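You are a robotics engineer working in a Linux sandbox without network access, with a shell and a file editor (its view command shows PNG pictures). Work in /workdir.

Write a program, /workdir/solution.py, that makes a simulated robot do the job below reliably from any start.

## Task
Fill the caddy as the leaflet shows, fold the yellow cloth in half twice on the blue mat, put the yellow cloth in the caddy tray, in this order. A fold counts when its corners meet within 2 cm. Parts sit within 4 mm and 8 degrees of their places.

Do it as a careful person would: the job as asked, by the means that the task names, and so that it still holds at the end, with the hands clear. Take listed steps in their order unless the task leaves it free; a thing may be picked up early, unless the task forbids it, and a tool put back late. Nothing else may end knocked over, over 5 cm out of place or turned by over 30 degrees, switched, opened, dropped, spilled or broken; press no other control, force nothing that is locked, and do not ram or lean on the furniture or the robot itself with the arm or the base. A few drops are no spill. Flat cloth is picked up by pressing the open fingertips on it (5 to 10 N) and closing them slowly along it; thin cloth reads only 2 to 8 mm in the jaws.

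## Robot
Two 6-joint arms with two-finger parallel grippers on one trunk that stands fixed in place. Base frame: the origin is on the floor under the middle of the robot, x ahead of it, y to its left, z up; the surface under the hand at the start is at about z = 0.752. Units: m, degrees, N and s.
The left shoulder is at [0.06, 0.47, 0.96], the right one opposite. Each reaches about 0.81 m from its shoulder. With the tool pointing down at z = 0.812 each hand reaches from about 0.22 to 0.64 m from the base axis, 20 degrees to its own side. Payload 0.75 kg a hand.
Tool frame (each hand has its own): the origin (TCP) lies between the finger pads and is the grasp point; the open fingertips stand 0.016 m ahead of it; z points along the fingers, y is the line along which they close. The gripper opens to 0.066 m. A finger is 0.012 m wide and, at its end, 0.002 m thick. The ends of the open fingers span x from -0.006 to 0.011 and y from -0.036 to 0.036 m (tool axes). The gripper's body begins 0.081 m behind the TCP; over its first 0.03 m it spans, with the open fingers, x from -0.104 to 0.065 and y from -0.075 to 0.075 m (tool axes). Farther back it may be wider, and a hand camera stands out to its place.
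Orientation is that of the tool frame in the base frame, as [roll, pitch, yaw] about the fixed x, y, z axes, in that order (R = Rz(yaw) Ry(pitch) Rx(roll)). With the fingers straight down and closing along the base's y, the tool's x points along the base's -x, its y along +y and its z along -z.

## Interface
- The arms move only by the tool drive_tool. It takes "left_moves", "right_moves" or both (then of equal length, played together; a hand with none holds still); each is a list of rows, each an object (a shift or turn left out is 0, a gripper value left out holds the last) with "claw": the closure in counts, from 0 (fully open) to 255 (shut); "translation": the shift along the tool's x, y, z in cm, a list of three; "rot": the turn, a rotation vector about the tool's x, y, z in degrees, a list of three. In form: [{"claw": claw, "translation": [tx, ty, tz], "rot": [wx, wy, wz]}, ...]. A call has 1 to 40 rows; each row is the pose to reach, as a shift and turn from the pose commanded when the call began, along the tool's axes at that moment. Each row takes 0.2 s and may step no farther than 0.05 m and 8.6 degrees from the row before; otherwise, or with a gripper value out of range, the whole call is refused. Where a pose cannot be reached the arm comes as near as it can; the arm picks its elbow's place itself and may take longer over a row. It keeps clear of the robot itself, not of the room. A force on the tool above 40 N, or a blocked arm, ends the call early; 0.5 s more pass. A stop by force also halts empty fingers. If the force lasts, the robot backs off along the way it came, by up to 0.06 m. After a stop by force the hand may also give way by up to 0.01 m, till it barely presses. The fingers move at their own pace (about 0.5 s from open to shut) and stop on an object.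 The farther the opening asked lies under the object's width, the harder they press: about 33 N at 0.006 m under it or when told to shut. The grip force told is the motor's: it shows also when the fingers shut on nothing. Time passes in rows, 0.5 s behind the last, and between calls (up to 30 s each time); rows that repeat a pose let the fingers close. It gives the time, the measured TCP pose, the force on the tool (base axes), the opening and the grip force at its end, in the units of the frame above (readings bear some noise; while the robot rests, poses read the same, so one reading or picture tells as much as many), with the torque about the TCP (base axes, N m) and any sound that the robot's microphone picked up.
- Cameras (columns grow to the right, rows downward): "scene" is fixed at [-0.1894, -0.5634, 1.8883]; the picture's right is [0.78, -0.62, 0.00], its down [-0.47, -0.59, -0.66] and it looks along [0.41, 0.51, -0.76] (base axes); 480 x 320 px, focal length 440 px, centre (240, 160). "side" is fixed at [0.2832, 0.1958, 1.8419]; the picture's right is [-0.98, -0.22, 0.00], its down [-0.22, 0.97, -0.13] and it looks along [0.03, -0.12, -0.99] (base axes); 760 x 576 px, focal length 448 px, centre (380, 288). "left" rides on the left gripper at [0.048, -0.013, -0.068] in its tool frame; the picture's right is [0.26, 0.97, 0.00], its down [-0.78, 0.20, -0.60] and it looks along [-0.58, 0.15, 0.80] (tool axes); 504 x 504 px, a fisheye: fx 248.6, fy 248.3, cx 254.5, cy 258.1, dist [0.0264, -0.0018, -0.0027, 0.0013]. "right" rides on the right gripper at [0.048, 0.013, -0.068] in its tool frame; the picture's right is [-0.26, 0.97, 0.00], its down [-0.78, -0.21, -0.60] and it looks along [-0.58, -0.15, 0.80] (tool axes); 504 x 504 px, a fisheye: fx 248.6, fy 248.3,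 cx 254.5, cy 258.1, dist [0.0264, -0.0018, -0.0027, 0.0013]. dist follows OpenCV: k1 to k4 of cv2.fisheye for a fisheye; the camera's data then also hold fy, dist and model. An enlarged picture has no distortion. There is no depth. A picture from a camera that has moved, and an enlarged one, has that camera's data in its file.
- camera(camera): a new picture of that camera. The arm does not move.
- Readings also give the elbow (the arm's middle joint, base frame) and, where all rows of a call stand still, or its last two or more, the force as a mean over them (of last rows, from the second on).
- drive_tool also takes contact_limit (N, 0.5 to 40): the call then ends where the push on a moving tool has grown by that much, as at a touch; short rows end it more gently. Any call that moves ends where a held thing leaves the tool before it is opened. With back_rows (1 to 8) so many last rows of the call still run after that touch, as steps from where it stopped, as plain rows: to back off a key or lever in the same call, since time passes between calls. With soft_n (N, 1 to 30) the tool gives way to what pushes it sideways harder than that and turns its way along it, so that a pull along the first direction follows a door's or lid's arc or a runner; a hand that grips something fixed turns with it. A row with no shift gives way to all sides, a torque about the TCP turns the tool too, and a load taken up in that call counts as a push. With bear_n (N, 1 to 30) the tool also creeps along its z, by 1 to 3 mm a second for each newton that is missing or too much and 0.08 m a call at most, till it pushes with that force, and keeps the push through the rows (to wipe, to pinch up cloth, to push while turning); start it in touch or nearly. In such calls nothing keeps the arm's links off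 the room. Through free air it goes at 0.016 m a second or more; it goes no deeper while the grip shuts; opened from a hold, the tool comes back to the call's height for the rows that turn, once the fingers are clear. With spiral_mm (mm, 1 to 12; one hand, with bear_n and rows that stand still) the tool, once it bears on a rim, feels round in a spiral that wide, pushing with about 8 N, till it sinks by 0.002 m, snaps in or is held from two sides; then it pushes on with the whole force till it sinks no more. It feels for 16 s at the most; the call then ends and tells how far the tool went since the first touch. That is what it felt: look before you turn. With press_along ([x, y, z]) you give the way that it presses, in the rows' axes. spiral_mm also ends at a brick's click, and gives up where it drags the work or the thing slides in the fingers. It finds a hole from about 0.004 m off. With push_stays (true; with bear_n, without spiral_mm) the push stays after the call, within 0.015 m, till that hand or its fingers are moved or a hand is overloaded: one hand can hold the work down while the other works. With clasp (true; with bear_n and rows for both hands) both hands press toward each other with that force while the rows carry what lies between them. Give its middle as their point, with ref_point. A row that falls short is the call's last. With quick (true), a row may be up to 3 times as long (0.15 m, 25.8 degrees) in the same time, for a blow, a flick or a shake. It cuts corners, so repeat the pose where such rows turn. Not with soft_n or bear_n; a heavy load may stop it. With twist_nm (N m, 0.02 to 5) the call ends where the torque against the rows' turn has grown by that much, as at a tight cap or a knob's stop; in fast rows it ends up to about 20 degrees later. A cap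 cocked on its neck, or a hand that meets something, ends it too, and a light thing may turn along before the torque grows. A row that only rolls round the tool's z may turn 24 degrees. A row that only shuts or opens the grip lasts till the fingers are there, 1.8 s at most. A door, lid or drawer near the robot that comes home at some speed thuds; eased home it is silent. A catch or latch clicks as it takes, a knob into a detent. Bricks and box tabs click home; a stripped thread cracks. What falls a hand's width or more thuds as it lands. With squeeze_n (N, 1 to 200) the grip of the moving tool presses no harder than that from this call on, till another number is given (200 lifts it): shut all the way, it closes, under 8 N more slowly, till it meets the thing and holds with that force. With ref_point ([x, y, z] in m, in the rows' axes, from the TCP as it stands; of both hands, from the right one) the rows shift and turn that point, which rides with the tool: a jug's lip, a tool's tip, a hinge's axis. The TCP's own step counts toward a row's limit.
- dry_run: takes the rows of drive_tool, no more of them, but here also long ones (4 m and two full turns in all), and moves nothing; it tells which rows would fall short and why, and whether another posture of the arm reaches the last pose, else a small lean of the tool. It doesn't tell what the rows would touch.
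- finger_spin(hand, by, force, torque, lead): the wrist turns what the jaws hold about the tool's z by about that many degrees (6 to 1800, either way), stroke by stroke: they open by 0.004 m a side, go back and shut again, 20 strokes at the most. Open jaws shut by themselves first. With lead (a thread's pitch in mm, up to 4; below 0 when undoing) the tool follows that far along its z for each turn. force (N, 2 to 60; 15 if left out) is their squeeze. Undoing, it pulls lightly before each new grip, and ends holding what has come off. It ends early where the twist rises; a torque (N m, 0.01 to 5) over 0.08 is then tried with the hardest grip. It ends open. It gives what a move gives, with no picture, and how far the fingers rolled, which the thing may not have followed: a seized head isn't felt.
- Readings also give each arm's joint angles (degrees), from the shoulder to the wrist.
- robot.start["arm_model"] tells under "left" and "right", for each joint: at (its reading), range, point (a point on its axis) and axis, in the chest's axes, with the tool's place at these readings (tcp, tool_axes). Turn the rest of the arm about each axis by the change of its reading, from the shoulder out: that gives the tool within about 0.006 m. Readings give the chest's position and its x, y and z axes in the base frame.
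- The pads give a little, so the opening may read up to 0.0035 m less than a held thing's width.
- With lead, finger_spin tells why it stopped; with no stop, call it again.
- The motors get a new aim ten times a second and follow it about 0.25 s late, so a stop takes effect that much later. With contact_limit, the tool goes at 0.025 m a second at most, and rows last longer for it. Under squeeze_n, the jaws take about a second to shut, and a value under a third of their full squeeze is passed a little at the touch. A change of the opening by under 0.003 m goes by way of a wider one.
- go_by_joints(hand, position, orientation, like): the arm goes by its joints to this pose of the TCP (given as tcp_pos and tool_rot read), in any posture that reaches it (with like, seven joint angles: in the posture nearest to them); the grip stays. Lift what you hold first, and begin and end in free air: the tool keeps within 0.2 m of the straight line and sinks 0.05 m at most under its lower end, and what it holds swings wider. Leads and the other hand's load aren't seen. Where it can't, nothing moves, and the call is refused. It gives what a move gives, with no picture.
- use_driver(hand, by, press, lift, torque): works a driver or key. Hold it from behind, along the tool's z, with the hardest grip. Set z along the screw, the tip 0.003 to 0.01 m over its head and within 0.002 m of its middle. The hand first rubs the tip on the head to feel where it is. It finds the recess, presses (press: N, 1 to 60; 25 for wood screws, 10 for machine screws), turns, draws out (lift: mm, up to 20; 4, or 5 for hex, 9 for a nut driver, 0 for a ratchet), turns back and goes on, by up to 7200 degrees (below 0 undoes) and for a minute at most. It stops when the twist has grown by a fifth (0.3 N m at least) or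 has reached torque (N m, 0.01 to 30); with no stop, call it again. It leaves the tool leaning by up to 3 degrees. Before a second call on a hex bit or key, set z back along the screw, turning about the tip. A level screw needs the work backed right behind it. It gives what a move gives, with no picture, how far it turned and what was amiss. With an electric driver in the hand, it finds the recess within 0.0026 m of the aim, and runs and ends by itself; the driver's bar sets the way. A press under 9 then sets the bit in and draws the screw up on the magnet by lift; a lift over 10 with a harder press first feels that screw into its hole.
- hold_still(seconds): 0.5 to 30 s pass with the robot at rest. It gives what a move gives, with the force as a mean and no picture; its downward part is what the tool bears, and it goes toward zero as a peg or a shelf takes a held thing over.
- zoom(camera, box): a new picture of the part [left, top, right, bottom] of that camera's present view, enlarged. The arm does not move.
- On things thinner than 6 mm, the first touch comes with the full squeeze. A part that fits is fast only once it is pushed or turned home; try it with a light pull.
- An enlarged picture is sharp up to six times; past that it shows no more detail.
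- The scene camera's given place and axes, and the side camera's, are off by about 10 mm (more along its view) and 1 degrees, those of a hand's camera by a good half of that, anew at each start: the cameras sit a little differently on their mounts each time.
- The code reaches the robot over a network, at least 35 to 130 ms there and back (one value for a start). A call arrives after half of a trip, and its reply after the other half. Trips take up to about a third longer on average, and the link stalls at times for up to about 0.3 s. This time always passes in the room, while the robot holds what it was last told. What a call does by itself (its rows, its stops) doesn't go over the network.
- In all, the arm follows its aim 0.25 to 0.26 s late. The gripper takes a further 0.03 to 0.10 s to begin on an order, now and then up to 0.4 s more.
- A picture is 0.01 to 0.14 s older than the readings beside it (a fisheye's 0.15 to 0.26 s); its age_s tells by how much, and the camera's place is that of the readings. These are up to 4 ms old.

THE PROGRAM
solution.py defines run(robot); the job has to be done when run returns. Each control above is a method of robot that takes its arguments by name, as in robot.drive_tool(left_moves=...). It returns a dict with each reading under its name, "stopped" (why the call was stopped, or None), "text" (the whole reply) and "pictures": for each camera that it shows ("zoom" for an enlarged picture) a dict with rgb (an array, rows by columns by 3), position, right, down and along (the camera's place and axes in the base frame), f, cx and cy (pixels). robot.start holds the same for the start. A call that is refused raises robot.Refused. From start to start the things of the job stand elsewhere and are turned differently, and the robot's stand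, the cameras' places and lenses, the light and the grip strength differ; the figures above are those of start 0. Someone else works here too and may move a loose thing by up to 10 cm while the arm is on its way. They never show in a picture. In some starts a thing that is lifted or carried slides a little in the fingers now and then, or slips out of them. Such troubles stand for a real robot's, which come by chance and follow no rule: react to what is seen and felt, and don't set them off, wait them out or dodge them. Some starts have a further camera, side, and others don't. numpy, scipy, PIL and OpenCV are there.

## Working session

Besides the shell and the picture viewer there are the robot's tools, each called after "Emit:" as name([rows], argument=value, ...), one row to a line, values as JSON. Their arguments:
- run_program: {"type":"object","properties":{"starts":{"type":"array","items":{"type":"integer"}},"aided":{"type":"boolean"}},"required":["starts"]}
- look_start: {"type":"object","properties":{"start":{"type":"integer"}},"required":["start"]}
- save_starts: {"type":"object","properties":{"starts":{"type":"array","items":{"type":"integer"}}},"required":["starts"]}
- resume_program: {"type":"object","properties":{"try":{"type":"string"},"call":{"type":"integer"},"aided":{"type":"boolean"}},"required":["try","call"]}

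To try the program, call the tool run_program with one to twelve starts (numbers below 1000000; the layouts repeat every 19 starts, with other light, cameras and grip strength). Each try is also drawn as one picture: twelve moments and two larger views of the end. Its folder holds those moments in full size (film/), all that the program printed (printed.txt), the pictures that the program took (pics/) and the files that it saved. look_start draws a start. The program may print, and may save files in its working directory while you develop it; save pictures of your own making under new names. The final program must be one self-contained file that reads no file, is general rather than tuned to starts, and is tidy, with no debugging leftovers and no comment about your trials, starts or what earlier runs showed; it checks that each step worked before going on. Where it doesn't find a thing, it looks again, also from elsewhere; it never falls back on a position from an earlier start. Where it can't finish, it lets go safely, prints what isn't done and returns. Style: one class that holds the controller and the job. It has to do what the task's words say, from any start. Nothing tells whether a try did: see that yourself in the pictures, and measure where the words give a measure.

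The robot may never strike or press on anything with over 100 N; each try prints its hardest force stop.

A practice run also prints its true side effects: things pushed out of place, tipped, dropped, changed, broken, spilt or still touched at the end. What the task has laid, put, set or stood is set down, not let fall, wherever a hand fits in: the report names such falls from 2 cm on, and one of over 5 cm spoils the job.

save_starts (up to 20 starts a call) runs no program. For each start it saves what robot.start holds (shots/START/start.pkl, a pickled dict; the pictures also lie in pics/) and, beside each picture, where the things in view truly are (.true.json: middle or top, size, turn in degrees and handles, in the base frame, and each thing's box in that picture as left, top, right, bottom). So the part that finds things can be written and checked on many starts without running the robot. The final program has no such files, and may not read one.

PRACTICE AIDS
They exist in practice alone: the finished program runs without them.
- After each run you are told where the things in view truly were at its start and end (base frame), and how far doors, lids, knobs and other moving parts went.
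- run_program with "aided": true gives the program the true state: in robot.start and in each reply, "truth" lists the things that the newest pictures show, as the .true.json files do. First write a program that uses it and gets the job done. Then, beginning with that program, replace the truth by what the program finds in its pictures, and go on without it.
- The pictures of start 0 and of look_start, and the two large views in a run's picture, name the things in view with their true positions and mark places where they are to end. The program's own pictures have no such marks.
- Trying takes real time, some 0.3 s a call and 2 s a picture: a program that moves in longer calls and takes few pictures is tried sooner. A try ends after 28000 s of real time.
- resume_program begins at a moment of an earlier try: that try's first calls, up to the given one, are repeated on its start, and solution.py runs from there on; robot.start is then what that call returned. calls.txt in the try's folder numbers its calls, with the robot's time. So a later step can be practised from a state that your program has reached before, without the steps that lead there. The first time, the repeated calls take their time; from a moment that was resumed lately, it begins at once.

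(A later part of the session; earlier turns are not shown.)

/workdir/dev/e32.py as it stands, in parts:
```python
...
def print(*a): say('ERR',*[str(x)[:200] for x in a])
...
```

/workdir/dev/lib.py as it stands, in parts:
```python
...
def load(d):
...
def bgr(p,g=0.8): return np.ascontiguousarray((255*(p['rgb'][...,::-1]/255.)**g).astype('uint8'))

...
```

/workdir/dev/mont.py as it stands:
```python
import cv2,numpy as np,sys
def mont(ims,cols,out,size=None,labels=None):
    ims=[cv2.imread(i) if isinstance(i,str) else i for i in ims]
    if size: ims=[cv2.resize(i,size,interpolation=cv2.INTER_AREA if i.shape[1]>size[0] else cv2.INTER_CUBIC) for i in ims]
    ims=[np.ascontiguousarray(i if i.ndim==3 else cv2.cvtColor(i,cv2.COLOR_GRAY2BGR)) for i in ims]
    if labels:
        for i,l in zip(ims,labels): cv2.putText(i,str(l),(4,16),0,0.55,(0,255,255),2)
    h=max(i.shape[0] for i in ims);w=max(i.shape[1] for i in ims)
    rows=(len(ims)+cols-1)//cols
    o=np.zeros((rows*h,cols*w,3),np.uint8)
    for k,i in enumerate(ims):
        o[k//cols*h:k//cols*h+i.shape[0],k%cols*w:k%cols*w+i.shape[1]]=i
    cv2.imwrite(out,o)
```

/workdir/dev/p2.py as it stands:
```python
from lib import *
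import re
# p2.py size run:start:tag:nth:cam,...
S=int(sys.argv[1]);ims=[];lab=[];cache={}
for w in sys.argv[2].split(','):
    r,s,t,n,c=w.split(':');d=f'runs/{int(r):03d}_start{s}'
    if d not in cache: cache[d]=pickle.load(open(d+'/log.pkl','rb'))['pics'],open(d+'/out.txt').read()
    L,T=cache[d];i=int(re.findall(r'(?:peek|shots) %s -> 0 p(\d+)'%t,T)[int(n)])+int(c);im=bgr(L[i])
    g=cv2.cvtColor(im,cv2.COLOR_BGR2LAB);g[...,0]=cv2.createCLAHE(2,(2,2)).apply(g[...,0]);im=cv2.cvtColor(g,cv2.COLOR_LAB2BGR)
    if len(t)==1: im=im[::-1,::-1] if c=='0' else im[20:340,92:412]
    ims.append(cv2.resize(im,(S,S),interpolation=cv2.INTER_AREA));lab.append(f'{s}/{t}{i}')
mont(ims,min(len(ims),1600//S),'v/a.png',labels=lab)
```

Emit:
run_program(starts=[171,172,174,175,176,177,178,180,181,182,183,189], aided=true)

```text
start 171: the program ran to its end; ended at 1004 s after 559 calls; force stops 0; side effects: none; picture: runs/042_start171/film.png
truly, at the start (base frame, m): screen mist bottle middle [0.328, 0.282, 0.806], turned -40.0 degrees; dusting brush middle [0.457, 0.287, 0.796], turned 64.0 degrees; swab box middle [0.379, 0.444, 0.79], turned 41.0 degrees; lens pen middle [0.291, 0.385, 0.796], turned -103.0 degrees; dropper bottle middle [0.282, 0.342, 0.793], turned -98.0 degrees; yellow cloth middle [0.582, 0.351, 0.767], its own corners [[0.47, 0.416, 0.751], [0.478, 0.311, 0.751], [0.663, 0.248, 0.751], [0.667, 0.454, 0.751]], 38% lying open; blue mat top [0.47, 0.04, 0.752], turned -90.0 degrees; caddy tray top [0.405, -0.27, 0.754], turned -90.0 degrees; cleaning caddy middle [0.433, -0.27, 0.767], turned -90.0 degrees
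truly, at the end (base frame, m): screen mist bottle middle [0.533, -0.194, 0.81], turned -100.0 degrees; dusting brush middle [0.533, -0.237, 0.8], turned 33.0 degrees; swab box middle [0.532, -0.279, 0.794], turned -90.0 degrees; lens pen middle [0.532, -0.316, 0.8], turned -72.0 degrees; dropper bottle middle [0.533, -0.351, 0.797], turned -112.0 degrees; yellow cloth middle [0.444, 0.053, 0.757], its own corners [[0.475, 0.212, 0.768], [0.335, 0.183, 0.759], [0.334, -0.103, 0.757], [0.487, -0.024, 0.77]], 64% lying open; blue mat top [0.47, 0.04, 0.752], turned -90.0 degrees; caddy tray top [0.405, -0.27, 0.754], turned -90.0 degrees; cleaning caddy middle [0.433, -0.27, 0.767], turned -90.0 degrees; leaflet middle [0.843, 0.029, 0.883], turned -97.0 degrees

start 172: the program ran to its end; ended at 973 s after 567 calls; force stops 0; side effects: none; picture: runs/042_start172/film.png
truly, at the start (base frame, m): screen mist bottle middle [0.451, 0.296, 0.806], turned -11.0 degrees; dusting brush middle [0.399, 0.148, 0.798], turned -103.0 degrees; swab box middle [0.361, 0.344, 0.79], turned 110.0 degrees; lens pen middle [0.292, 0.3, 0.796], turned -77.0 degrees; dropper bottle middle [0.359, 0.263, 0.793], turned -81.0 degrees; yellow cloth middle [0.555, 0.356, 0.767], its own corners [[0.454, 0.421, 0.751], [0.464, 0.313, 0.751], [0.621, 0.26, 0.751], [0.624, 0.382, 0.805]], 30% lying open; blue mat top [0.47, 0.04, 0.752], turned -90.0 degrees; caddy tray top [0.405, -0.27, 0.754], turned -90.0 degrees; cleaning caddy middle [0.433, -0.27, 0.767], turned -90.0 degrees
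truly, at the end (base frame, m): screen mist bottle middle [0.534, -0.194, 0.81], turned -71.0 degrees; dusting brush middle [0.533, -0.237, 0.8], turned -120.0 degrees; swab box middle [0.532, -0.279, 0.794], turned 1.0 degrees; lens pen middle [0.532, -0.316, 0.8], turned -76.0 degrees; dropper bottle middle [0.533, -0.35, 0.797], turned -95.0 degrees; yellow cloth middle [0.436, 0.07, 0.761], its own corners [[0.537, -0.085, 0.764], [0.37, 0.035, 0.765], [0.493, 0.227, 0.754], [0.322, 0.01, 0.753]], 41% lying open; blue mat top [0.47, 0.04, 0.752], turned -90.0 degrees; caddy tray top [0.405, -0.27, 0.754], turned -90.0 degrees; cleaning caddy middle [0.433, -0.27, 0.767], turned -90.0 degrees

start 174: the program ran to its end; ended at 1152 s after 643 calls; force stops 0; side effects: none; picture: runs/042_start174/film.png
truly, at the start (base frame, m): screen mist bottle middle [0.319, 0.275, 0.806], turned 108.0 degrees; dusting brush middle [0.279, 0.461, 0.796], turned -12.0 degrees; swab box middle [0.307, 0.341, 0.79], turned 126.0 degrees; lens pen middle [0.364, 0.424, 0.796], turned -70.0 degrees; dropper bottle middle [0.374, 0.321, 0.793], turned -69.0 degrees; yellow cloth middle [0.585, 0.385, 0.767], its own corners [[0.476, 0.425, 0.757], [0.505, 0.346, 0.751], [0.647, 0.308, 0.751], [0.627, 0.471, 0.769]], 32% lying open; blue mat top [0.47, 0.04, 0.752], turned -90.0 degrees; caddy tray top [0.405, -0.27, 0.754], turned -90.0 degrees; cleaning caddy middle [0.433, -0.27, 0.767], turned -90.0 degrees
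truly, at the end (base frame, m): screen mist bottle middle [0.533, -0.194, 0.81], turned 63.0 degrees; dusting brush middle [0.534, -0.238, 0.8], turned -70.0 degrees; swab box middle [0.533, -0.279, 0.794], turned 90.0 degrees; lens pen middle [0.532, -0.316, 0.8], turned -83.0 degrees; dropper bottle middle [0.533, -0.35, 0.797], turned -67.0 degrees; yellow cloth middle [0.401, -0.27, 0.76], its own corners [[0.33, -0.212, 0.762], [0.323, -0.199, 0.755], [0.321, -0.204, 0.755], [0.342, -0.205, 0.755]], 26% lying open; blue mat top [0.47, 0.04, 0.752], turned -90.0 degrees; caddy tray top [0.405, -0.271, 0.754], turned -90.0 degrees; cleaning caddy middle [0.433, -0.271, 0.767], turned -90.0 degrees

start 175: the program ran to its end; ended at 1040 s after 581 calls; force stops 0; side effects: none; picture: runs/042_start175/film.png
truly, at the start (base frame, m): screen mist bottle middle [0.397, 0.139, 0.808], turned -129.0 degrees; dusting brush middle [0.408, 0.43, 0.796], turned 9.0 degrees; swab box middle [0.342, 0.28, 0.79], turned -170.0 degrees; lens pen middle [0.348, 0.427, 0.796], turned -99.0 degrees; dropper bottle middle [0.309, 0.351, 0.793], turned 77.0 degrees; yellow cloth middle [0.568, 0.377, 0.768], its own corners [[0.455, 0.386, 0.757], [0.493, 0.346, 0.751], [0.642, 0.327, 0.751], [0.588, 0.479, 0.774]], 28% lying open; blue mat top [0.47, 0.04, 0.752], turned -90.0 degrees; caddy tray top [0.405, -0.27, 0.754], turned -90.0 degrees; cleaning caddy middle [0.433, -0.27, 0.767], turned -90.0 degrees
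truly, at the end (base frame, m): screen mist bottle middle [0.534, -0.194, 0.81], turned -175.0 degrees; dusting brush middle [0.532, -0.237, 0.8], turned -38.0 degrees; swab box middle [0.532, -0.278, 0.794], turned 90.0 degrees; lens pen middle [0.532, -0.314, 0.8], turned -112.0 degrees; dropper bottle middle [0.533, -0.35, 0.797], turned 62.0 degrees; yellow cloth middle [0.416, 0.045, 0.774], its own corners [[0.37, 0.136, 0.753], [0.37, -0.038, 0.775], [0.325, 0.022, 0.753], [0.427, 0.019, 0.753]], 21% lying open; blue mat top [0.47, 0.04, 0.752], turned -90.0 degrees; caddy tray top [0.405, -0.27, 0.754], turned -90.0 degrees; cleaning caddy middle [0.433, -0.27, 0.767], turned -90.0 degrees; leaflet middle [0.809, -0.028, 0.883], turned -98.0 degrees

start 176: the program ran to its end; ended at 972 s after 555 calls; force stops 0; side effects: none; picture: runs/042_start176/film.png
truly, at the start (base frame, m): screen mist bottle middle [0.352, 0.346, 0.806], turned 40.0 degrees; dusting brush middle [0.432, 0.201, 0.798], turned 20.0 degrees; swab box middle [0.32, 0.443, 0.79], turned 56.0 degrees; lens pen middle [0.459, 0.452, 0.796], turned -94.0 degrees; dropper bottle middle [0.412, 0.281, 0.793], turned 120.0 degrees; yellow cloth middle [0.546, 0.358, 0.771], its own corners [[0.448, 0.422, 0.761], [0.464, 0.307, 0.751], [0.607, 0.245, 0.751], [0.543, 0.381, 0.806]], 27% lying open; blue mat top [0.47, 0.04, 0.752], turned -90.0 degrees; caddy tray top [0.405, -0.27, 0.754], turned -90.0 degrees; cleaning caddy middle [0.433, -0.27, 0.767], turned -90.0 degrees
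truly, at the end (base frame, m): screen mist bottle middle [0.533, -0.195, 0.81], turned -23.0 degrees; dusting brush middle [0.534, -0.238, 0.8], turned -10.0 degrees; swab box middle [0.532, -0.279, 0.794], turned -2.0 degrees; lens pen middle [0.531, -0.315, 0.8], turned -122.0 degrees; dropper bottle middle [0.533, -0.35, 0.797], turned 92.0 degrees; yellow cloth middle [0.483, 0.097, 0.762], its own corners [[0.514, -0.086, 0.769], [0.431, 0.157, 0.763], [0.564, 0.233, 0.753], [0.333, 0.06, 0.753]], 45% lying open; blue mat top [0.47, 0.04, 0.752], turned -90.0 degrees; caddy tray top [0.404, -0.269, 0.754], turned -90.0 degrees; cleaning caddy middle [0.432, -0.269, 0.767], turned -90.0 degrees; leaflet middle [0.818, 0.145, 0.883], turned -89.0 degrees

start 177: the program ran to its end; ended at 1010 s after 601 calls; force stops 0; side effects: none; picture: runs/042_start177/film.png
truly, at the start (base frame, m): screen mist bottle middle [0.437, 0.314, 0.806], turned 14.0 degrees; dusting brush middle [0.35, 0.344, 0.796], turned 71.0 degrees; swab box middle [0.427, 0.429, 0.79], turned -172.0 degrees; lens pen middle [0.49, 0.274, 0.796], turned -92.0 degrees; dropper bottle middle [0.278, 0.436, 0.793], turned -10.0 degrees; yellow cloth middle [0.563, 0.367, 0.765], its own corners [[0.469, 0.422, 0.751], [0.485, 0.322, 0.751], [0.628, 0.254, 0.751], [0.522, 0.437, 0.754]], 27% lying open; blue mat top [0.47, 0.04, 0.752], turned -90.0 degrees; caddy tray top [0.405, -0.27, 0.754], turned -90.0 degrees; cleaning caddy middle [0.433, -0.27, 0.767], turned -90.0 degrees
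truly, at the end (base frame, m): screen mist bottle middle [0.534, -0.194, 0.81], turned -60.0 degrees; dusting brush middle [0.533, -0.237, 0.8], turned 54.0 degrees; swab box middle [0.533, -0.278, 0.794], turned 90.0 degrees; lens pen middle [0.532, -0.315, 0.8], turned -87.0 degrees; dropper bottle middle [0.532, -0.35, 0.797], turned -55.0 degrees; yellow cloth middle [0.4, -0.272, 0.761], its own corners [[0.333, -0.209, 0.758], [0.325, -0.213, 0.755], [0.326, -0.198, 0.769], [0.4, -0.277, 0.763]], 26% lying open; blue mat top [0.47, 0.04, 0.752], turned -90.0 degrees; caddy tray top [0.405, -0.27, 0.754], turned -90.0 degrees; cleaning caddy middle [0.433, -0.27, 0.767], turned -90.0 degrees

start 178: the program ran to its end; ended at 407 s after 232 calls; force stops 0; side effects: wc drops is still touched; picture: runs/042_start178/film.png
truly, at the start (base frame, m): screen mist bottle middle [0.328, 0.137, 0.808], turned -43.0 degrees; dusting brush middle [0.274, 0.294, 0.796], turned -72.0 degrees; swab box middle [0.334, 0.259, 0.79], turned -111.0 degrees; lens pen middle [0.464, 0.374, 0.796], turned -89.0 degrees; dropper bottle middle [0.396, 0.299, 0.793], turned 156.0 degrees; yellow cloth middle [0.565, 0.364, 0.767], its own corners [[0.459, 0.416, 0.759], [0.502, 0.349, 0.751], [0.641, 0.293, 0.751], [0.637, 0.472, 0.751]], 27% lying open; blue mat top [0.47, 0.04, 0.752], turned -90.0 degrees; caddy tray top [0.405, -0.27, 0.754], turned -90.0 degrees; cleaning caddy middle [0.433, -0.27, 0.767], turned -90.0 degrees
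truly, at the end (base frame, m): screen mist bottle middle [0.532, -0.194, 0.81], turned -70.0 degrees; dusting brush middle [0.534, -0.236, 0.8], turned -89.0 degrees; swab box middle [0.533, -0.278, 0.794], turned 180.0 degrees; lens pen middle [0.534, -0.314, 0.8], turned -105.0 degrees; dropper bottle middle [0.533, -0.342, 0.827], turned -92.0 degrees; yellow cloth middle [0.565, 0.364, 0.767], its own corners [[0.459, 0.416, 0.759], [0.502, 0.349, 0.751], [0.641, 0.293, 0.751], [0.637, 0.472, 0.751]], 28% lying open; blue mat top [0.47, 0.04, 0.752], turned -90.0 degrees; caddy tray top [0.405, -0.27, 0.754], turned -90.0 degrees; cleaning caddy middle [0.433, -0.27, 0.767], turned -90.0 degrees

start 180: the program ran to its end; ended at 998 s after 542 calls; force stops 0; side effects: none; picture: runs/042_start180/film.png
truly, at the start (base frame, m): screen mist bottle middle [0.329, 0.314, 0.806], turned 25.0 degrees; dusting brush middle [0.288, 0.4, 0.796], turned -148.0 degrees; swab box middle [0.272, 0.264, 0.79], turned 23.0 degrees; lens pen middle [0.276, 0.343, 0.796], turned -79.0 degrees; dropper bottle middle [0.355, 0.259, 0.793], turned 159.0 degrees; yellow cloth middle [0.568, 0.346, 0.768], its own corners [[0.46, 0.405, 0.753], [0.487, 0.303, 0.751], [0.605, 0.237, 0.751], [0.634, 0.371, 0.788]], 29% lying open; blue mat top [0.47, 0.04, 0.752], turned -90.0 degrees; caddy tray top [0.405, -0.27, 0.754], turned -90.0 degrees; cleaning caddy middle [0.433, -0.27, 0.767], turned -90.0 degrees
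truly, at the end (base frame, m): screen mist bottle middle [0.535, -0.198, 0.81], turned 55.0 degrees; dusting brush middle [0.534, -0.242, 0.8], turned -135.0 degrees; swab box middle [0.533, -0.283, 0.794], turned -2.0 degrees; lens pen middle [0.533, -0.32, 0.8], turned -81.0 degrees; dropper bottle middle [0.532, -0.355, 0.797], turned 128.0 degrees; yellow cloth middle [0.48, 0.111, 0.76], its own corners [[0.524, 0.274, 0.755], [0.472, 0.131, 0.753], [0.474, -0.1, 0.761], [0.469, 0.149, 0.753]], 35% lying open; blue mat top [0.47, 0.04, 0.752], turned -90.0 degrees; caddy tray top [0.406, -0.272, 0.754], turned -91.0 degrees; cleaning caddy middle [0.434, -0.273, 0.767], turned -91.0 degrees; leaflet middle [0.853, 0.04, 0.883], turned -94.0 degrees

start 181: the program ran to its end; ended at 1076 s after 602 calls; force stops 0; side effects: none; picture: runs/042_start181/film.png
truly, at the start (base frame, m): screen mist bottle middle [0.403, 0.139, 0.808], turned -21.0 degrees; dusting brush middle [0.421, 0.327, 0.796], turned 44.0 degrees; swab box middle [0.335, 0.204, 0.792], turned -7.0 degrees; lens pen middle [0.331, 0.379, 0.796], turned -97.0 degrees; dropper bottle middle [0.283, 0.397, 0.793], turned 42.0 degrees; yellow cloth middle [0.555, 0.401, 0.768], its own corners [[0.439, 0.462, 0.751], [0.469, 0.364, 0.751], [0.645, 0.336, 0.751], [0.609, 0.493, 0.751]], 33% lying open; blue mat top [0.47, 0.09, 0.752], turned -90.0 degrees; caddy tray top [0.405, -0.22, 0.754], turned -90.0 degrees; cleaning caddy middle [0.433, -0.22, 0.767], turned -90.0 degrees
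truly, at the end (base frame, m): screen mist bottle middle [0.533, -0.145, 0.81], turned -68.0 degrees; dusting brush middle [0.534, -0.186, 0.8], turned 0.0 degrees; swab box middle [0.533, -0.228, 0.794], turned -90.0 degrees; lens pen middle [0.532, -0.264, 0.8], turned -112.0 degrees; dropper bottle middle [0.532, -0.3, 0.797], turned 28.0 degrees; yellow cloth middle [0.491, 0.137, 0.762], its own corners [[0.481, 0.263, 0.753], [0.382, 0.15, 0.77], [0.479, -0.051, 0.753], [0.471, 0.081, 0.757]], 35% lying open; blue mat top [0.47, 0.09, 0.752], turned -90.0 degrees; caddy tray top [0.405, -0.22, 0.754], turned -90.0 degrees; cleaning caddy middle [0.433, -0.22, 0.767], turned -90.0 degrees; leaflet middle [0.818, 0.004, 0.883], turned -98.0 degrees

start 182: the program ran to its end; ended at 949 s after 532 calls; force stops 0; side effects: none; picture: runs/042_start182/film.png
truly, at the start (base frame, m): screen mist bottle middle [0.392, 0.364, 0.806], turned -75.0 degrees; dusting brush middle [0.398, 0.25, 0.796], turned 111.0 degrees; swab box middle [0.37, 0.425, 0.79], turned -139.0 degrees; lens pen middle [0.278, 0.266, 0.796], turned -86.0 degrees; dropper bottle middle [0.353, 0.07, 0.795], turned -131.0 degrees; yellow cloth middle [0.51, 0.315, 0.771], its own corners [[0.427, 0.397, 0.751], [0.447, 0.278, 0.751], [0.562, 0.232, 0.751], [0.518, 0.426, 0.756]], 24% lying open; blue mat top [0.42, -0.01, 0.752], turned -90.0 degrees; caddy tray top [0.355, -0.32, 0.754], turned -90.0 degrees; cleaning caddy middle [0.383, -0.32, 0.767], turned -90.0 degrees
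truly, at the end (base frame, m): screen mist bottle middle [0.482, -0.245, 0.81], turned -98.0 degrees; dusting brush middle [0.481, -0.287, 0.8], turned 81.0 degrees; lens pen middle [0.482, -0.366, 0.8], turned -70.0 degrees; dropper bottle middle [0.482, -0.401, 0.797], turned -115.0 degrees; yellow cloth middle [0.394, 0.021, 0.755], its own corners [[0.285, 0.167, 0.758], [0.48, 0.158, 0.753], [0.488, -0.122, 0.753], [0.285, -0.12, 0.753]], 67% lying open; blue mat top [0.42, -0.01, 0.752], turned -90.0 degrees; caddy tray top [0.355, -0.321, 0.754], turned -90.0 degrees; cleaning caddy middle [0.383, -0.321, 0.767], turned -90.0 degrees; leaflet middle [0.81, -0.082, 0.883], turned -107.0 degrees

start 183: the program ran to its end; ended at 964 s after 540 calls; force stops 0; side effects: none; picture: runs/042_start183/film.png
truly, at the start (base frame, m): screen mist bottle middle [0.416, 0.318, 0.806], turned -24.0 degrees; dusting brush middle [0.297, 0.367, 0.796], turned 112.0 degrees; swab box middle [0.29, 0.263, 0.79], turned 45.0 degrees; lens pen middle [0.397, 0.414, 0.796], turned -84.0 degrees; dropper bottle middle [0.339, 0.253, 0.793], turned -88.0 degrees; yellow cloth middle [0.555, 0.346, 0.768], its own corners [[0.446, 0.408, 0.751], [0.489, 0.307, 0.751], [0.615, 0.236, 0.751], [0.535, 0.403, 0.789]], 30% lying open; blue mat top [0.47, 0.04, 0.752], turned -90.0 degrees; caddy tray top [0.405, -0.27, 0.754], turned -90.0 degrees; cleaning caddy middle [0.433, -0.27, 0.767], turned -90.0 degrees
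truly, at the end (base frame, m): screen mist bottle middle [0.534, -0.194, 0.81], turned -85.0 degrees; dusting brush middle [0.534, -0.237, 0.8], turned 97.0 degrees; swab box middle [0.533, -0.278, 0.794], turned 0.0 degrees; lens pen middle [0.532, -0.314, 0.8], turned -105.0 degrees; dropper bottle middle [0.534, -0.35, 0.797], turned -102.0 degrees; yellow cloth middle [0.392, 0.038, 0.766], its own corners [[0.334, 0.021, 0.753], [0.374, -0.042, 0.753], [0.377, -0.067, 0.753], [0.383, -0.068, 0.759]], 23% lying open; blue mat top [0.47, 0.04, 0.752], turned -90.0 degrees; caddy tray top [0.405, -0.27, 0.754], turned -90.0 degrees; cleaning caddy middle [0.433, -0.27, 0.767], turned -90.0 degrees

start 189: the program ran to its end; ended at 969 s after 531 calls; force stops 0; side effects: none; picture: runs/042_start189/film.png
truly, at the start (base frame, m): screen mist bottle middle [0.467, 0.236, 0.808], turned 46.0 degrees; dusting brush middle [0.317, 0.398, 0.796], turned 86.0 degrees; swab box middle [0.29, 0.506, 0.79], turned 117.0 degrees; lens pen middle [0.34, 0.5, 0.796], turned -83.0 degrees; dropper bottle middle [0.372, 0.375, 0.793], turned -39.0 degrees; yellow cloth middle [0.508, 0.421, 0.769], its own corners [[0.396, 0.459, 0.757], [0.432, 0.383, 0.751], [0.561, 0.335, 0.751], [0.571, 0.525, 0.751]], 34% lying open; blue mat top [0.42, 0.09, 0.752], turned -90.0 degrees; caddy tray top [0.355, -0.22, 0.754], turned -90.0 degrees; cleaning caddy middle [0.383, -0.22, 0.767], turned -90.0 degrees
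truly, at the end (base frame, m): screen mist bottle middle [0.482, -0.144, 0.81], turned 2.0 degrees; dusting brush middle [0.483, -0.187, 0.8], turned 36.0 degrees; swab box middle [0.482, -0.229, 0.794], turned 1.0 degrees; lens pen middle [0.484, -0.266, 0.8], turned -112.0 degrees; dropper bottle middle [0.483, -0.302, 0.797], turned -55.0 degrees; yellow cloth middle [0.396, 0.156, 0.763], its own corners [[0.496, 0.18, 0.762], [0.441, 0.306, 0.761], [0.261, 0.218, 0.774], [0.382, -0.019, 0.765]], 53% lying open; blue mat top [0.42, 0.09, 0.752], turned -90.0 degrees; caddy tray top [0.355, -0.223, 0.754], turned -89.0 degrees; cleaning caddy middle [0.383, -0.222, 0.767], turned -89.0 degrees
```

```bash
cd /workdir; cat > dev/r.py <<'E'
import sys,re,glob
for d in sorted(glob.glob(f'runs/{int(sys.argv[1]):03d}_*')):
    T=open(d+'/out.txt').read()
    if len(sys.argv)>2 and d.split('start')[1] not in sys.argv[2].split(','): continue
    if 'VARIANT' not in T: print('==',d,T[-150:]);continue
    L=T.split('VARIANT')[1].split('\n');print('==',*L[0].split()[:1],*L[0].split()[2:]);last=''
    for l in L:
        if ' scoop ' in l: v=eval(l[l.index('('):l.rindex(')')+1]);last='gap%.1f slip%s'%(v[5]*1e3,str(v[8]).replace(' ',''))
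        if l.startswith('REL'):
            w=l.split(None,2)
            if w[1] in('one','slid2'): print(' ',w[1][0],w[2],end=';')
            elif w[1]=='take_side': print('\n   take',last,w[2]) if ' R ' in w[2] else print('   take',last,w[2])
            elif w[1] not in('_held','raw','end'): print('   '+w[1][:6],w[2])
        if ' folded ' in l and 'False' in l: print('   X',l.split('->')[1].replace('.0','')[8:])
        if l.startswith('ERR'): print('   !',l[4:50])
E
python3 dev/r.py 42
```

```text
== 171 two 0.022 0.0045 0.045 four 0.026 0.007 inset 0.025
  o L (8,-3,0) R (-7,8,7);  s L (3,2,-1) R (-12,10,6);  o L (3,2,-1) R (-12,10,6);  s L (-4,-7,-3) R (3,-2,5);
   take gap1.6 slip[-5,-2,1,1,0] L (-4,-7,-3) R (4,10,31)
   fold_a L (-90,-115,-4) R (20,190,-12)
   X  [157, 124, 221, 103], 55) p27
== 172 two 0.027 0.0045 0.045 four 0.036 0.007 inset 0.04
  o L (0,-3,16) R (0,1,10);  o L (0,-3,16) R (0,1,10);
   take gap4.8 slip[-6,-2,1,-1,-2] L (0,-5,16) R (-11,2,21)
   fold_a (-4,-2,1) (-4,15,7) (-4,8,14) max 18
   patted (-4,-2,1) (-5,17,4) (-7,12,12) max 19
   slid4 (-4,-2,1) (-5,17,3) (-5,10,11) max 19
   take gap9.0 slip[-7,-1,4,0,0] (-4,1,2) (-4,20,4) (-4,9,12) max 20
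   stow (-1,-2,4) (1,6,8) (-2,-15,15) max 22
   patted (-1,-1,4) (1,5,9) (-4,-15,15) max 21
   slid4 (0,1,5) (7,14,11) (3,-3,16) max 19
   ! the hands would meet
== 174 two 0.032 0.0045 0.045 four 0.026 0.012 inset 0.025
  o L (-1,-2,14) R (1,0,2);  o L (-1,-2,14) R (1,0,2);
   take gap2.1 slip[-7,-2,3,1,0] L (-1,-2,14) R (-5,-2,29)
   ! the cloth is not where it was
   X  [256, 100, 138, 142], 22.4) p24
   ! the hands would meet
  o L (-13,-9,2) R (-8,-2,20);  s L (-8,-4,1) R (-9,5,18);  o L (-8,-4,1) R (-9,5,18);  s L (-8,-5,2) R (-1,0,18);
   take gap2.4 slip[-4,-4,1,-1,-2] L (-10,-8,1) R (-3,13,31)
   fold_a (-17,-17,-1) (-2,-9,-2) (0,-30,10) max 31
   slid4 (-20,-5,4) (-5,-1,-1) (-4,-5,11) max 21
   take gap3.1 slip[-5,-4,1,-3,-3] (-19,-7,0) (-10,-2,0) (-4,-19,12) max 22
   stow (-21,-9,0) (-15,-6,0) (-11,-25,9) max 28
   slid4 (-21,1,0) (-19,6,0) (-12,-7,7) max 21
== 175 two 0.022 0.007 0.045 four 0.036 0.012 inset 0.04
  o L (-3,-5,-2) R (-12,3,1);  o L (-3,-5,-2) R (-12,3,1);  s L (-5,-6,-2) R (-1,1,7);
   take gap1.5 slip[-9,-3,-1,3,1] L (-5,-6,-2) R (-8,0,11)
   fold_a L (-62,-72,-2) R (8,141,9)
   X  [232, 151, 175, 76], 36.1) p35
  o L (-3,-4,11) R (-8,1,9);  o L (-3,-4,11) R (-8,1,9);  s L (-4,-5,11) R (-1,4,9);
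   take gap1.9 slip[-8,-3,2,0,-1] L (-8,-10,10) R (5,2,18)
   ! the cloth is not where it was
   X  [172, 104, 149, 130], 27.8) p68
== 176 two 0.027 0.007 0.045 four 0.026 0.007 inset 0.025
  o L (-1,-2,10) R (-2,2,22);  o L (-1,-2,10) R (-2,2,22);
   take gap2.2 slip[-11,-4,3,1,1] L (-2,-2,10) R (-8,18,13)
   fold_a (-9,0,2) (-6,-7,3) (4,-14,10) max 20
   slid4 (-12,3,0) (-11,1,2) (-4,-4,9) max 13
   take gap3.7 slip[-5,-4,0,0,0] (-12,-1,5) (6,-3,4) (14,-20,8) max 32
   stow (-12,-1,5) (7,-7,4) (10,-23,9) max 31
   slid4 (-15,2,2) (-4,6,1) (-7,-4,7) max 15
== 177 two 0.032 0.007 0.045 four 0.036 0.007 inset 0.04
  o L (-6,3,10) R (-7,1,6);  o L (-6,3,10) R (-7,1,6);
   take gap2.7 slip[-9,-7,1,-3,-3] L (-6,3,10) R (-7,6,1)
   fold_a (-7,1,8) (12,-4,4) (-5,-13,20) max 25
   patted (-7,1,7) (12,-4,4) (-14,-13,13) max 28
   slid4 (-7,1,7) (12,-2,4) (2,-1,17) max 19
   take gap7.4 slip[-9,-1,4,-2,-3] (-4,5,8) (14,1,4) (8,-4,17) max 19
   stow (-4,2,8) (12,-10,3) (4,-16,17) max 23
   patted (-4,2,8) (13,-10,3) (-2,-15,12) max 21
   slid4 (-3,2,7) (13,-8,3) (4,-6,14) max 19
  o L (1,-6,1) R (-12,2,6);  o L (1,-6,1) R (-12,2,6);  s L (-3,-5,-5) R (0,-3,8);
   take gap2.1 slip[-8,-1,-1,2,1] L (-6,-5,-7) R (6,15,31)
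   fold_a (-8,-7,-4) (-8,15,22) (54,-51,3) max 92
   take gap3.2 slip[-6,-1,4,-1,-1] (-7,-8,-4) (-10,16,19) (60,-59,5) max 103
   stow (-8,-4,-3) (-7,11,11) (67,-68,5) max 108
== runs/042_start178 ath
    raise RuntimeError(f"the {hand} hand cannot reach {np.round(position, 3)}")
RuntimeError: the right hand cannot reach [-0.068 -0.207  0.86 ]


== 180 two 0.027 0.0045 0.06 four 0.036 0.012 inset 0.025
  o L (4,-1,12) R (-6,-2,4);  o L (4,-1,12) R (-6,-2,4);
   take gap1.9 slip[-7,-3,5,-2,-2] L (4,-1,12) R (-2,12,25)
   fold_a L (-63,-82,0) R (53,165,-21)
   X  [224, 125, 145, 122], 24.4) p22
   ! the hands would meet
== 181 two 0.032 0.0045 0.06 four 0.026 0.007 inset 0.04
  o L (-3,-5,0) R (-9,0,3);  o L (-3,-5,0) R (-9,0,3);  s L (-3,-6,0) R (-1,0,3);
   take gap2.8 slip[-7,-1,1,2,0] L (-4,-6,0) R (-10,10,14)
   fold_a (-5,-7,0) (51,10,3) (-1,2,33) max 60
   patted (-2,-9,0) (50,11,2) (-13,14,0) max 63
   slid4 (12,-7,2) (74,0,6) (11,4,0) max 74
   take gap3.8 slip[-2,-2,2,-1,-1] (12,-6,2) (73,1,6) (12,1,7) max 73
   stow (8,-2,2) (70,-1,4) (14,-2,8) max 70
   slid4 (8,-2,2) (80,-1,3) (25,3,6) max 80
   ! a corner of the cloth could not be taken
== 182 two 0.022 0.007 0.06 four 0.036 0.007 inset 0.025
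  o L (-2,-2,0) R (-17,11,5);  o L (-2,-2,0) R (-17,11,5);  s L (-2,-3,0) R (-1,0,8);
   take gap2.8 slip[-8,-2,0,0,0] L (-2,-3,0) R (-10,8,7)
   fold_a (-3,-6,0) (-16,4,11) (-5,-4,13) max 19
   patted (-1,-8,0) (-19,7,3) (-10,0,8) max 23
   take gap8.8 slip[-6,-2,-5,2,1] (-1,-9,0) (-19,7,5) (-11,-5,10) max 24
   stow (-6,-1,0) (-15,-1,3) (-9,-22,6) max 24
   slid4 (-5,6,0) (-12,16,0) (-6,-1,7) max 20
== 183 two 0.027 0.007 0.06 four 0.026 0.012 inset 0.04
   ! the cloth slipped or caught
  o L (-8,-7,10) R (1,-8,16);  s L (6,6,12) R (-6,2,14);  o L (6,6,12) R (-6,2,14);
   take gap4.7 slip[-7,-1,1,0,-1] L (4,1,11) R (-11,-4,15)
   fold_a (2,1,4) (-2,18,8) (12,13,16) max 23
   patted (2,2,1) (-6,20,0) (6,18,8) max 20
   slid4 (2,2,1) (-7,19,0) (-3,6,10) max 20
   take gap3.4 slip[-5,-3,2,1,1] (2,2,3) (-6,15,0) (-4,-2,12) max 20
   stow (2,0,6) (-6,3,5) (-9,-17,10) max 21
   slid4 (1,1,4) (1,14,1) (-1,-1,10) max 17
== 189 two 0.032 0.007 0.06 four 0.036 0.012 inset 0.025
  o L (-3,-7,0) R (-9,0,15);  o L (-3,-7,0) R (-9,0,15);  s L (-3,-7,0) R (-4,0,13);
   take gap2.4 slip[-7,-3,3,-4,-1] L (-3,-8,0) R (1,-8,13)
   fold_a (-4,-19,0) (-3,18,3) (2,1,18) max 37
   patted (-4,-19,0) (-2,20,0) (-5,3,14) max 39
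   take gap3.9 slip[-4,0,0,-1,-1] (-4,-19,0) (-3,20,0) (-3,3,15) max 39
   stow (-6,-17,0) (1,15,0) (1,-5,14) max 32
   patted (-6,-17,0) (1,15,0) (0,-5,13) max 32
```

```bash
cd /workdir && sed -i 's/if len(t)==1: im=/if len(t)==1 and 0: im=/' dev/p2.py && python3 dev/p2.py 320 42:171:grip2:0:0,42:174:grip2:0:0,42:175:grip2:0:0,42:175:grip2:1:0,42:180:grip2:0:0,42:177:grip2:1:0,42:181:grip2:0:0,42:172:grip2:0:0,42:174:grip2:1:0,42:176:grip2:0:0,42:177:grip2:0:0,42:182:grip2:0:0,42:183:grip2:0:0,42:189:grip2:0:0; grep -h "REL _held\|REL stow\|REL fold_again" runs/042_start{172,174,176,177,182,183,189}/out.txt
```

```text
REL _held (-3,-3,9) (-1,-31,25) (9,-39,18) max 43
REL fold_again (-4,-2,1) (-4,15,7) (-4,8,14) max 18
REL _held (-1,-2,4) (1,6,8) (-2,-15,15) max 22
REL stow (-1,-2,4) (1,6,8) (-2,-15,15) max 22
REL _held (-17,-17,-1) (-6,-39,30) (1,-47,23) max 52
REL fold_again (-17,-17,-1) (-2,-9,-2) (0,-30,10) max 31
REL _held (-21,-9,0) (-15,-6,0) (-11,-25,9) max 28
REL stow (-21,-9,0) (-15,-6,0) (-11,-25,9) max 28
REL _held (-9,-1,10) (-1,-8,9) (5,-23,18) max 29
REL fold_again (-9,0,2) (-6,-7,3) (4,-14,10) max 20
REL _held (-12,-2,5) (8,-8,4) (10,-25,9) max 32
REL stow (-12,-1,5) (7,-7,4) (10,-23,9) max 31
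REL _held (-7,0,10) (19,-10,15) (3,-26,34) max 42
REL fold_again (-7,1,8) (12,-4,4) (-5,-13,20) max 25
REL _held (-4,1,8) (12,-11,3) (5,-17,17) max 24
REL stow (-4,2,8) (12,-10,3) (4,-16,17) max 23
REL _held (-8,-6,-7) (8,-21,40) (52,-70,0) max 88
REL fold_again (-8,-7,-4) (-8,15,22) (54,-51,3) max 92
REL _held (-8,-4,-3) (-8,10,12) (68,-69,5) max 109
REL stow (-8,-4,-3) (-7,11,11) (67,-68,5) max 108
REL _held (-3,-6,0) (-13,2,21) (-3,-6,22) max 24
REL fold_again (-3,-6,0) (-16,4,11) (-5,-4,13) max 19
REL _held (-6,-1,0) (-15,-1,3) (-9,-23,6) max 25
REL stow (-6,-1,0) (-15,-1,3) (-9,-22,6) max 24
REL _held (4,0,10) (5,-37,25) (22,-42,8) max 48
REL fold_again (2,1,4) (-2,18,8) (12,13,16) max 23
REL _held (1,0,7) (-7,3,5) (-10,-17,10) max 22
REL stow (2,0,6) (-6,3,5) (-9,-17,10) max 21
REL _held (-6,-20,0) (-3,-35,33) (1,-26,20) max 48
REL fold_again (-4,-19,0) (-3,18,3) (2,1,18) max 37
REL _held (-6,-17,0) (1,14,0) (0,-5,14) max 31
REL stow (-6,-17,0) (1,15,0) (1,-5,14) max 32
```

View /workdir/v/a.png

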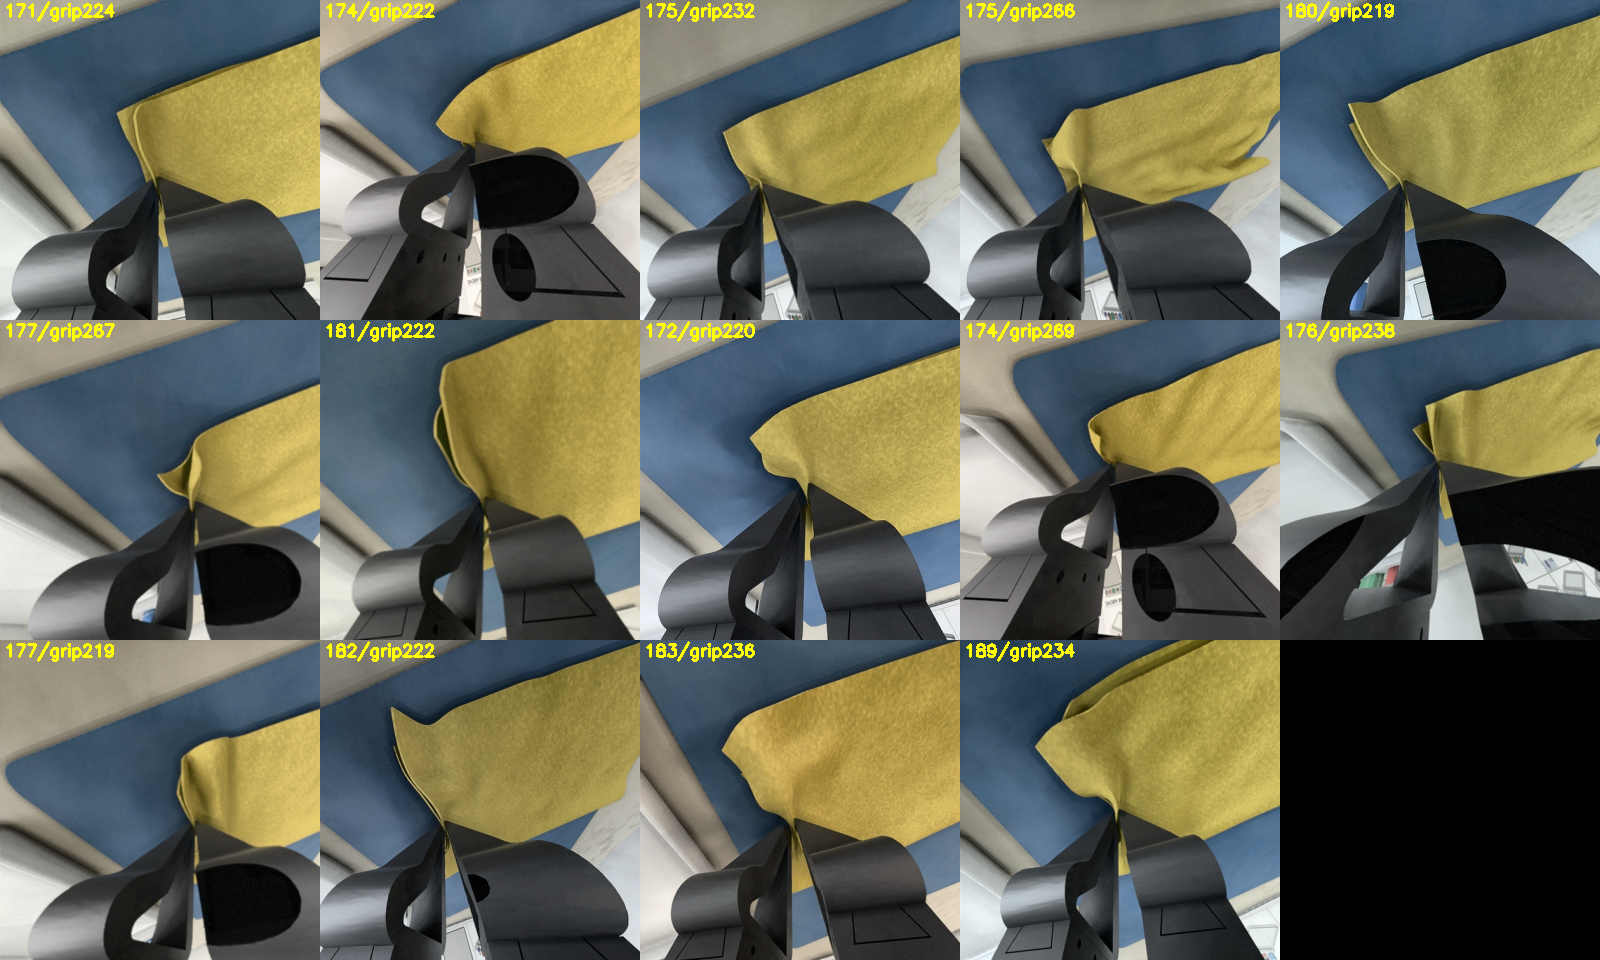

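```bash
cd /workdir && cat > dev/r2.py <<'E'
import sys,re,glob,numpy as np
for d in sorted(glob.glob('runs/042_*')+glob.glob('runs/039_*')+glob.glob('runs/040_*')):
    T=open(d+'/out.txt').read()
    if 'VARIANT' not in T: continue
    L=T.split('VARIANT')[1].split('\n');C=None
    for i,l in enumerate(L):
        if l.startswith('  cloth'): C=np.array(eval(l[l.index('[['):l.index(']]')+2]))
        if ' side_ends right' in l and C is not None and np.ptp(C[:,1])>200:
            s=[x for x in L[i:i+6] if ' scoop ' in x][0];v=eval(s[s.index('('):s.rindex(')')+1]);n=[x for x in L[i:] if x.startswith('  cloth')][0];D=np.array(eval(n[n.index('[['):n.index(']]')+2]))
            k=np.argsort(C[:,1])[:2];k=k[np.argsort(C[k,2])];st=any('stopped' in x for x in L[i:i+4])
            print(d[5:8],d[-3:],*L[0].split()[3:6],'at',v[1],'dir',v[2],'tilt',v[4],'gap',v[5],'STOP'*st,'bot',C[k[0]],'top-bot',(C[k[1]]-C[k[0]]),'| moved',(D-C)[k[0]],(D-C)[k[1]],n.split()[1])
E
python3 dev/r2.py | sed 's/  */ /g'
```

```text
039 134 0.06 0.012 0.815 at [-102.0, -118.0] dir 85 tilt 12 gap 0.0017 bot [-147 -113 754] top-bot [-16 -1 4] | moved [-22 -35 -1] [ 15 -85 127] _a
039 134 0.06 0.012 0.815 at [-81.0, -147.0] dir 92 tilt 11 gap 0.0025 bot [-142 -148 753] top-bot [ 1 0 10] | moved [ 13 -90 84] [ 4 -72 91] _a
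039 136 0.048 0 0.8 at [-106.0, -123.0] dir 89 tilt 11 gap 0.0027 bot [-146 -121 753] top-bot [-10 1 5] | moved [ 9 -104 94] [ 8 -77 110] _a
039 137 0.048 0 0.815 at [-111.0, -106.0] dir 85 tilt 11 gap 0.0028 bot [-149 -102 753] top-bot [-9 0 3] | moved [ 6 -128 102] [ -12 -131 95] _a
039 138 0.06 0 0.815 at [-106.0, -124.0] dir 88 tilt 11 gap 0.0027 bot [-156 -120 755] top-bot [-12 0 1] | moved [ 13 -110 91] [ 5 -99 109] _a
039 139 0.06 0 0.8 at [-102.0, -118.0] dir 86 tilt 12 gap 0.0028 bot [-157 -113 753] top-bot [-5 -2 9] | moved [ 15 -87 117] [ 20 -71 110] _a
039 140 0.048 0.012 0.8 at [-114.0, -125.0] dir 85 tilt 11 gap 0.0027 bot [-155 -110 753] top-bot [-6 -5 12] | moved [ 8 -107 107] [ 16 -87 108] _a
039 142 0.06 0.012 0.815 at [-59.0, -168.0] dir 97 tilt 12 gap 0.0017 bot [-115 -168 753] top-bot [-4 -2 11] | moved [-29 142 4] [ 51 269 -11] put_cloth_down
039 143 0.06 0.012 0.8 at [-102.0, -123.0] dir 90 tilt 12 gap 0.0021 bot [-154 -115 753] top-bot [-10 -5 4] | moved [ 21 -104 122] [ 50 -89 137] _a
039 144 0.048 0 0.8 at [-120.0, -107.0] dir 82 tilt 11 gap 0.003 bot [-156 -100 753] top-bot [-11 3 10] | moved [ 3 -61 115] [ 1 -46 109] _a
039 145 0.048 0 0.815 at [-100.0, -152.0] dir 94 tilt 10 gap 0.0025 bot [-143 -148 753] top-bot [-5 -6 1] | moved [ 1 -79 93] [ 0 -61 103] _a
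040 152 0.012 0.06 0.001 at [-106.0, -119.0] dir 88 tilt 10 gap 0.0024 bot [-152 -116 754] top-bot [-15 3 2] | moved [ 8 -108 114] [ 13 -109 118] _a
040 153 0.012 0.06 0.006 at [-89.0, -159.0] dir 91 tilt 10 gap 0.0023 bot [-143 -151 755] top-bot [-2 -3 1] | moved [-30 56 10] [ 76 231 6] put_cloth_down
040 155 0.012 0.06 0.001 at [-100.0, -120.0] dir 88 tilt 10 gap 0.0018 bot [-156 -117 753] top-bot [-5 0 5] | moved [-5 12 34] [110 162 -3] put_cloth_down
040 156 0.03 0.06 0.006 at [-77.0, -150.0] dir 94 tilt 10 gap 0.0022 bot [-138 -147 753] top-bot [3 5 2] | moved [ 0 -63 106] [ 0 -68 110] _a
040 158 0.03 0.06 0.006 at [-103.0, -119.0] dir 88 tilt 9 gap 0.0029 bot [-158 -114 753] top-bot [-6 -1 5] | moved [-21 -33 0] [ 20 -124 92] _a
040 158 0.03 0.06 0.006 at [-96.0, -102.0] dir 83 tilt 10 gap 0.0019 bot [-151 -93 759] top-bot [-6 0 1] | moved [-11 -77 -2] [ -14 -132 85] _a
040 159 0.012 0.068 0.006 at [-93.0, -112.0] dir 85 tilt 10 gap 0.003 bot [-151 -106 753] top-bot [-10 2 5] | moved [ 17 -102 123] [ 27 -91 129] _a
040 161 0.012 0.068 0.001 at [-96.0, -118.0] dir 86 tilt 9 gap 0.0019 bot [-154 -115 754] top-bot [-11 4 4] | moved [16 27 -1] [70 84 14] put_cloth_down
040 162 0.012 0.068 0.006 at [-109.0, -118.0] dir 86 tilt 9 gap 0.0019 bot [-153 -117 753] top-bot [-24 7 5] | moved [ 20 -138 89] [ 24 -148 107] _a
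040 163 0.03 0.068 0.001 at [-82.0, -149.0] dir 92 tilt 9 gap 0.0021 bot [-150 -150 755] top-bot [4 3 0] | moved [ 21 -44 90] [ 1 -37 84] _a
040 164 0.03 0.068 0.006 at [-94.0, -128.0] dir 92 tilt 10 gap 0.0014 bot [-164 -128 753] top-bot [16 6 0] | moved [76 60 24] [21 55 2] put_cloth_down
040 164 0.03 0.068 0.006 at [-78.0, -164.0] dir 101 tilt 10 gap 0.0016 bot [-139 -174 753] top-bot [-7 31 0] | moved [ 0 -11 102] [-18 -4 1] _a
042 171 0.022 0.0045 0.045 at [-106.0, -131.0] dir 91 tilt 8 gap 0.0016 bot [-154 -128 755] top-bot [ 3 -2 5] | moved [ 4 2 -1] [ 5 14 25] take_side
042 172 0.027 0.0045 0.045 at [-107.0, -119.0] dir 87 tilt 9 gap 0.0048 bot [-153 -116 753] top-bot [ 0 1 10] | moved [14 6 7] [ 3 7 18] take_side
042 174 0.032 0.0045 0.045 at [-107.0, -118.0] dir 87 tilt 9 gap 0.0021 bot [-153 -115 753] top-bot [1 0 2] | moved [27 7 0] [21 5 27] take_side
042 174 0.032 0.0045 0.045 at [-98.0, -159.0] dir 91 tilt 9 gap 0.0024 bot [-140 -151 757] top-bot [-1 0 18] | moved [11 5 5] [ 9 18 18] take_side
042 175 0.022 0.007 0.045 at [-112.0, -118.0] dir 86 tilt 14 gap 0.0015 bot [-157 -114 754] top-bot [-1 1 7] | moved [6 5 1] [-1 4 5] take_side
042 175 0.022 0.007 0.045 at [-100.0, -148.0] dir 92 tilt 15 gap 0.0019 STOP bot [-145 -147 757] top-bot [-1 4 9] | moved [ 2 -1 1] [ 8 -3 10] take_side
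042 176 0.027 0.007 0.045 at [-105.0, -158.0] dir 91 tilt 14 gap 0.0022 bot [-144 -153 753] top-bot [-2 2 22] | moved [ 1 5 11] [-5 21 2] take_side
042 177 0.032 0.007 0.045 at [-115.0, -121.0] dir 87 tilt 15 gap 0.0027 bot [-154 -118 753] top-bot [-7 1 6] | moved [11 25 33] [11 30 28] take_side
042 177 0.032 0.007 0.045 at [-103.0, -127.0] dir 88 tilt 14 gap 0.0021 STOP bot [-149 -120 753] top-bot [ 0 -3 8] | moved [18 4 22] [24 22 45] take_side
042 180 0.027 0.0045 0.06 at [-99.0, -112.0] dir 85 tilt 9 gap 0.0019 STOP bot [-154 -105 753] top-bot [-6 -2 4] | moved [ 6 -1 4] [10 13 25] take_side
042 181 0.032 0.0045 0.06 at [-91.0, -118.0] dir 87 tilt 8 gap 0.0028 bot [-151 -113 755] top-bot [-1 0 3] | moved [21 14 28] [12 24 39] take_side
042 182 0.022 0.007 0.06 at [-97.0, -113.0] dir 84 tilt 15 gap 0.0028 bot [-156 -105 753] top-bot [-1 0 8] | moved [-1 1 14] [-10 9 13] take_side
042 183 0.027 0.007 0.06 at [-60.0, -161.0] dir 92 tilt 15 gap 0.0047 bot [-112 -164 753] top-bot [-6 2 14] | moved [12 7 17] [ 7 1 18] take_side
042 189 0.032 0.007 0.06 at [-78.0, -138.0] dir 87 tilt 15 gap 0.0024 bot [-134 -131 753] top-bot [-4 0 13] | moved [10 7 19] [15 -1 19] take_side
```

```bash
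cd /workdir && grep " folded " runs/042_start{172,174,176,177,182,183,189,181}/out.txt | grep -v "\[2[0-9][0-9]\|\[3[0-9][0-9]" | sed 's/runs.042_start//; s/.out.txt//; s/\.0//g'; cat > dev/p3.py <<'E'
from lib import *
import re
# p3.py size run starts : close-ups after each twice-folded check
S=int(sys.argv[1]);ims=[];lab=[]
for s in sys.argv[3].split(','):
    d=f'runs/{int(sys.argv[2]):03d}_start{s}';L=pickle.load(open(d+'/log.pkl','rb'))['pics']
    for i in re.findall(r'folded -> \(True, \[1.* p(\d+)',open(d+'/out.txt').read())[:2]:
        ims.append(cv2.resize(bgr(L[int(i)+1]),(S,S),interpolation=cv2.INTER_AREA));lab.append(f'{s}/{i}')
mont(ims,min(len(ims),1600//S),'v/a.png',labels=lab)
E
python3 dev/p3.py 265 42 172,174,176,177,182,183
```

```text
172: 605.4 folded -> (True, [152, 149, 150, 144], 4.1) p23
172: 669.7 folded -> (True, [157, 142, 148, 142], 6) p35
174:1086.9 folded -> (True, [134, 150, 143, 147], 13.5) p72
174:1135 folded -> (True, [145, 149, 139, 153], 9) p82
176: 799.3 folded -> (True, [143, 152, 143, 143], 9.2) p41
176: 845.5 folded -> (True, [145, 146, 154, 150], 5.8) p51
177: 594.9 folded -> (True, [144, 149, 145, 148], 4.8) p22
177: 661.3 folded -> (True, [147, 144, 146, 146], 6.3) p34
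177: 967 folded -> (True, [151, 148, 132, 148], 9) p70
177:1007.1 folded -> (True, [158, 140, 150, 143], 5.9) p78
182: 563.1 folded -> (True, [145, 152, 150, 143], 9.7) p25
182: 614.2 folded -> (True, [146, 149, 145, 158], 5.8) p35
183: 822 folded -> (True, [148, 148, 131, 144], 8.9) p39
183: 886.9 folded -> (True, [146, 146, 141, 151], 6.6) p51
189: 772.5 folded -> (True, [155, 149, 131, 144], 13.4) p37
189: 828.1 folded -> (True, [161, 147, 135, 140], 11.1) p47
181: 729.6 folded -> (True, [143, 148, 157, 132], 8.2) p25
181: 796.9 folded -> (True, [135, 140, 144, 158], 10.3) p37
```

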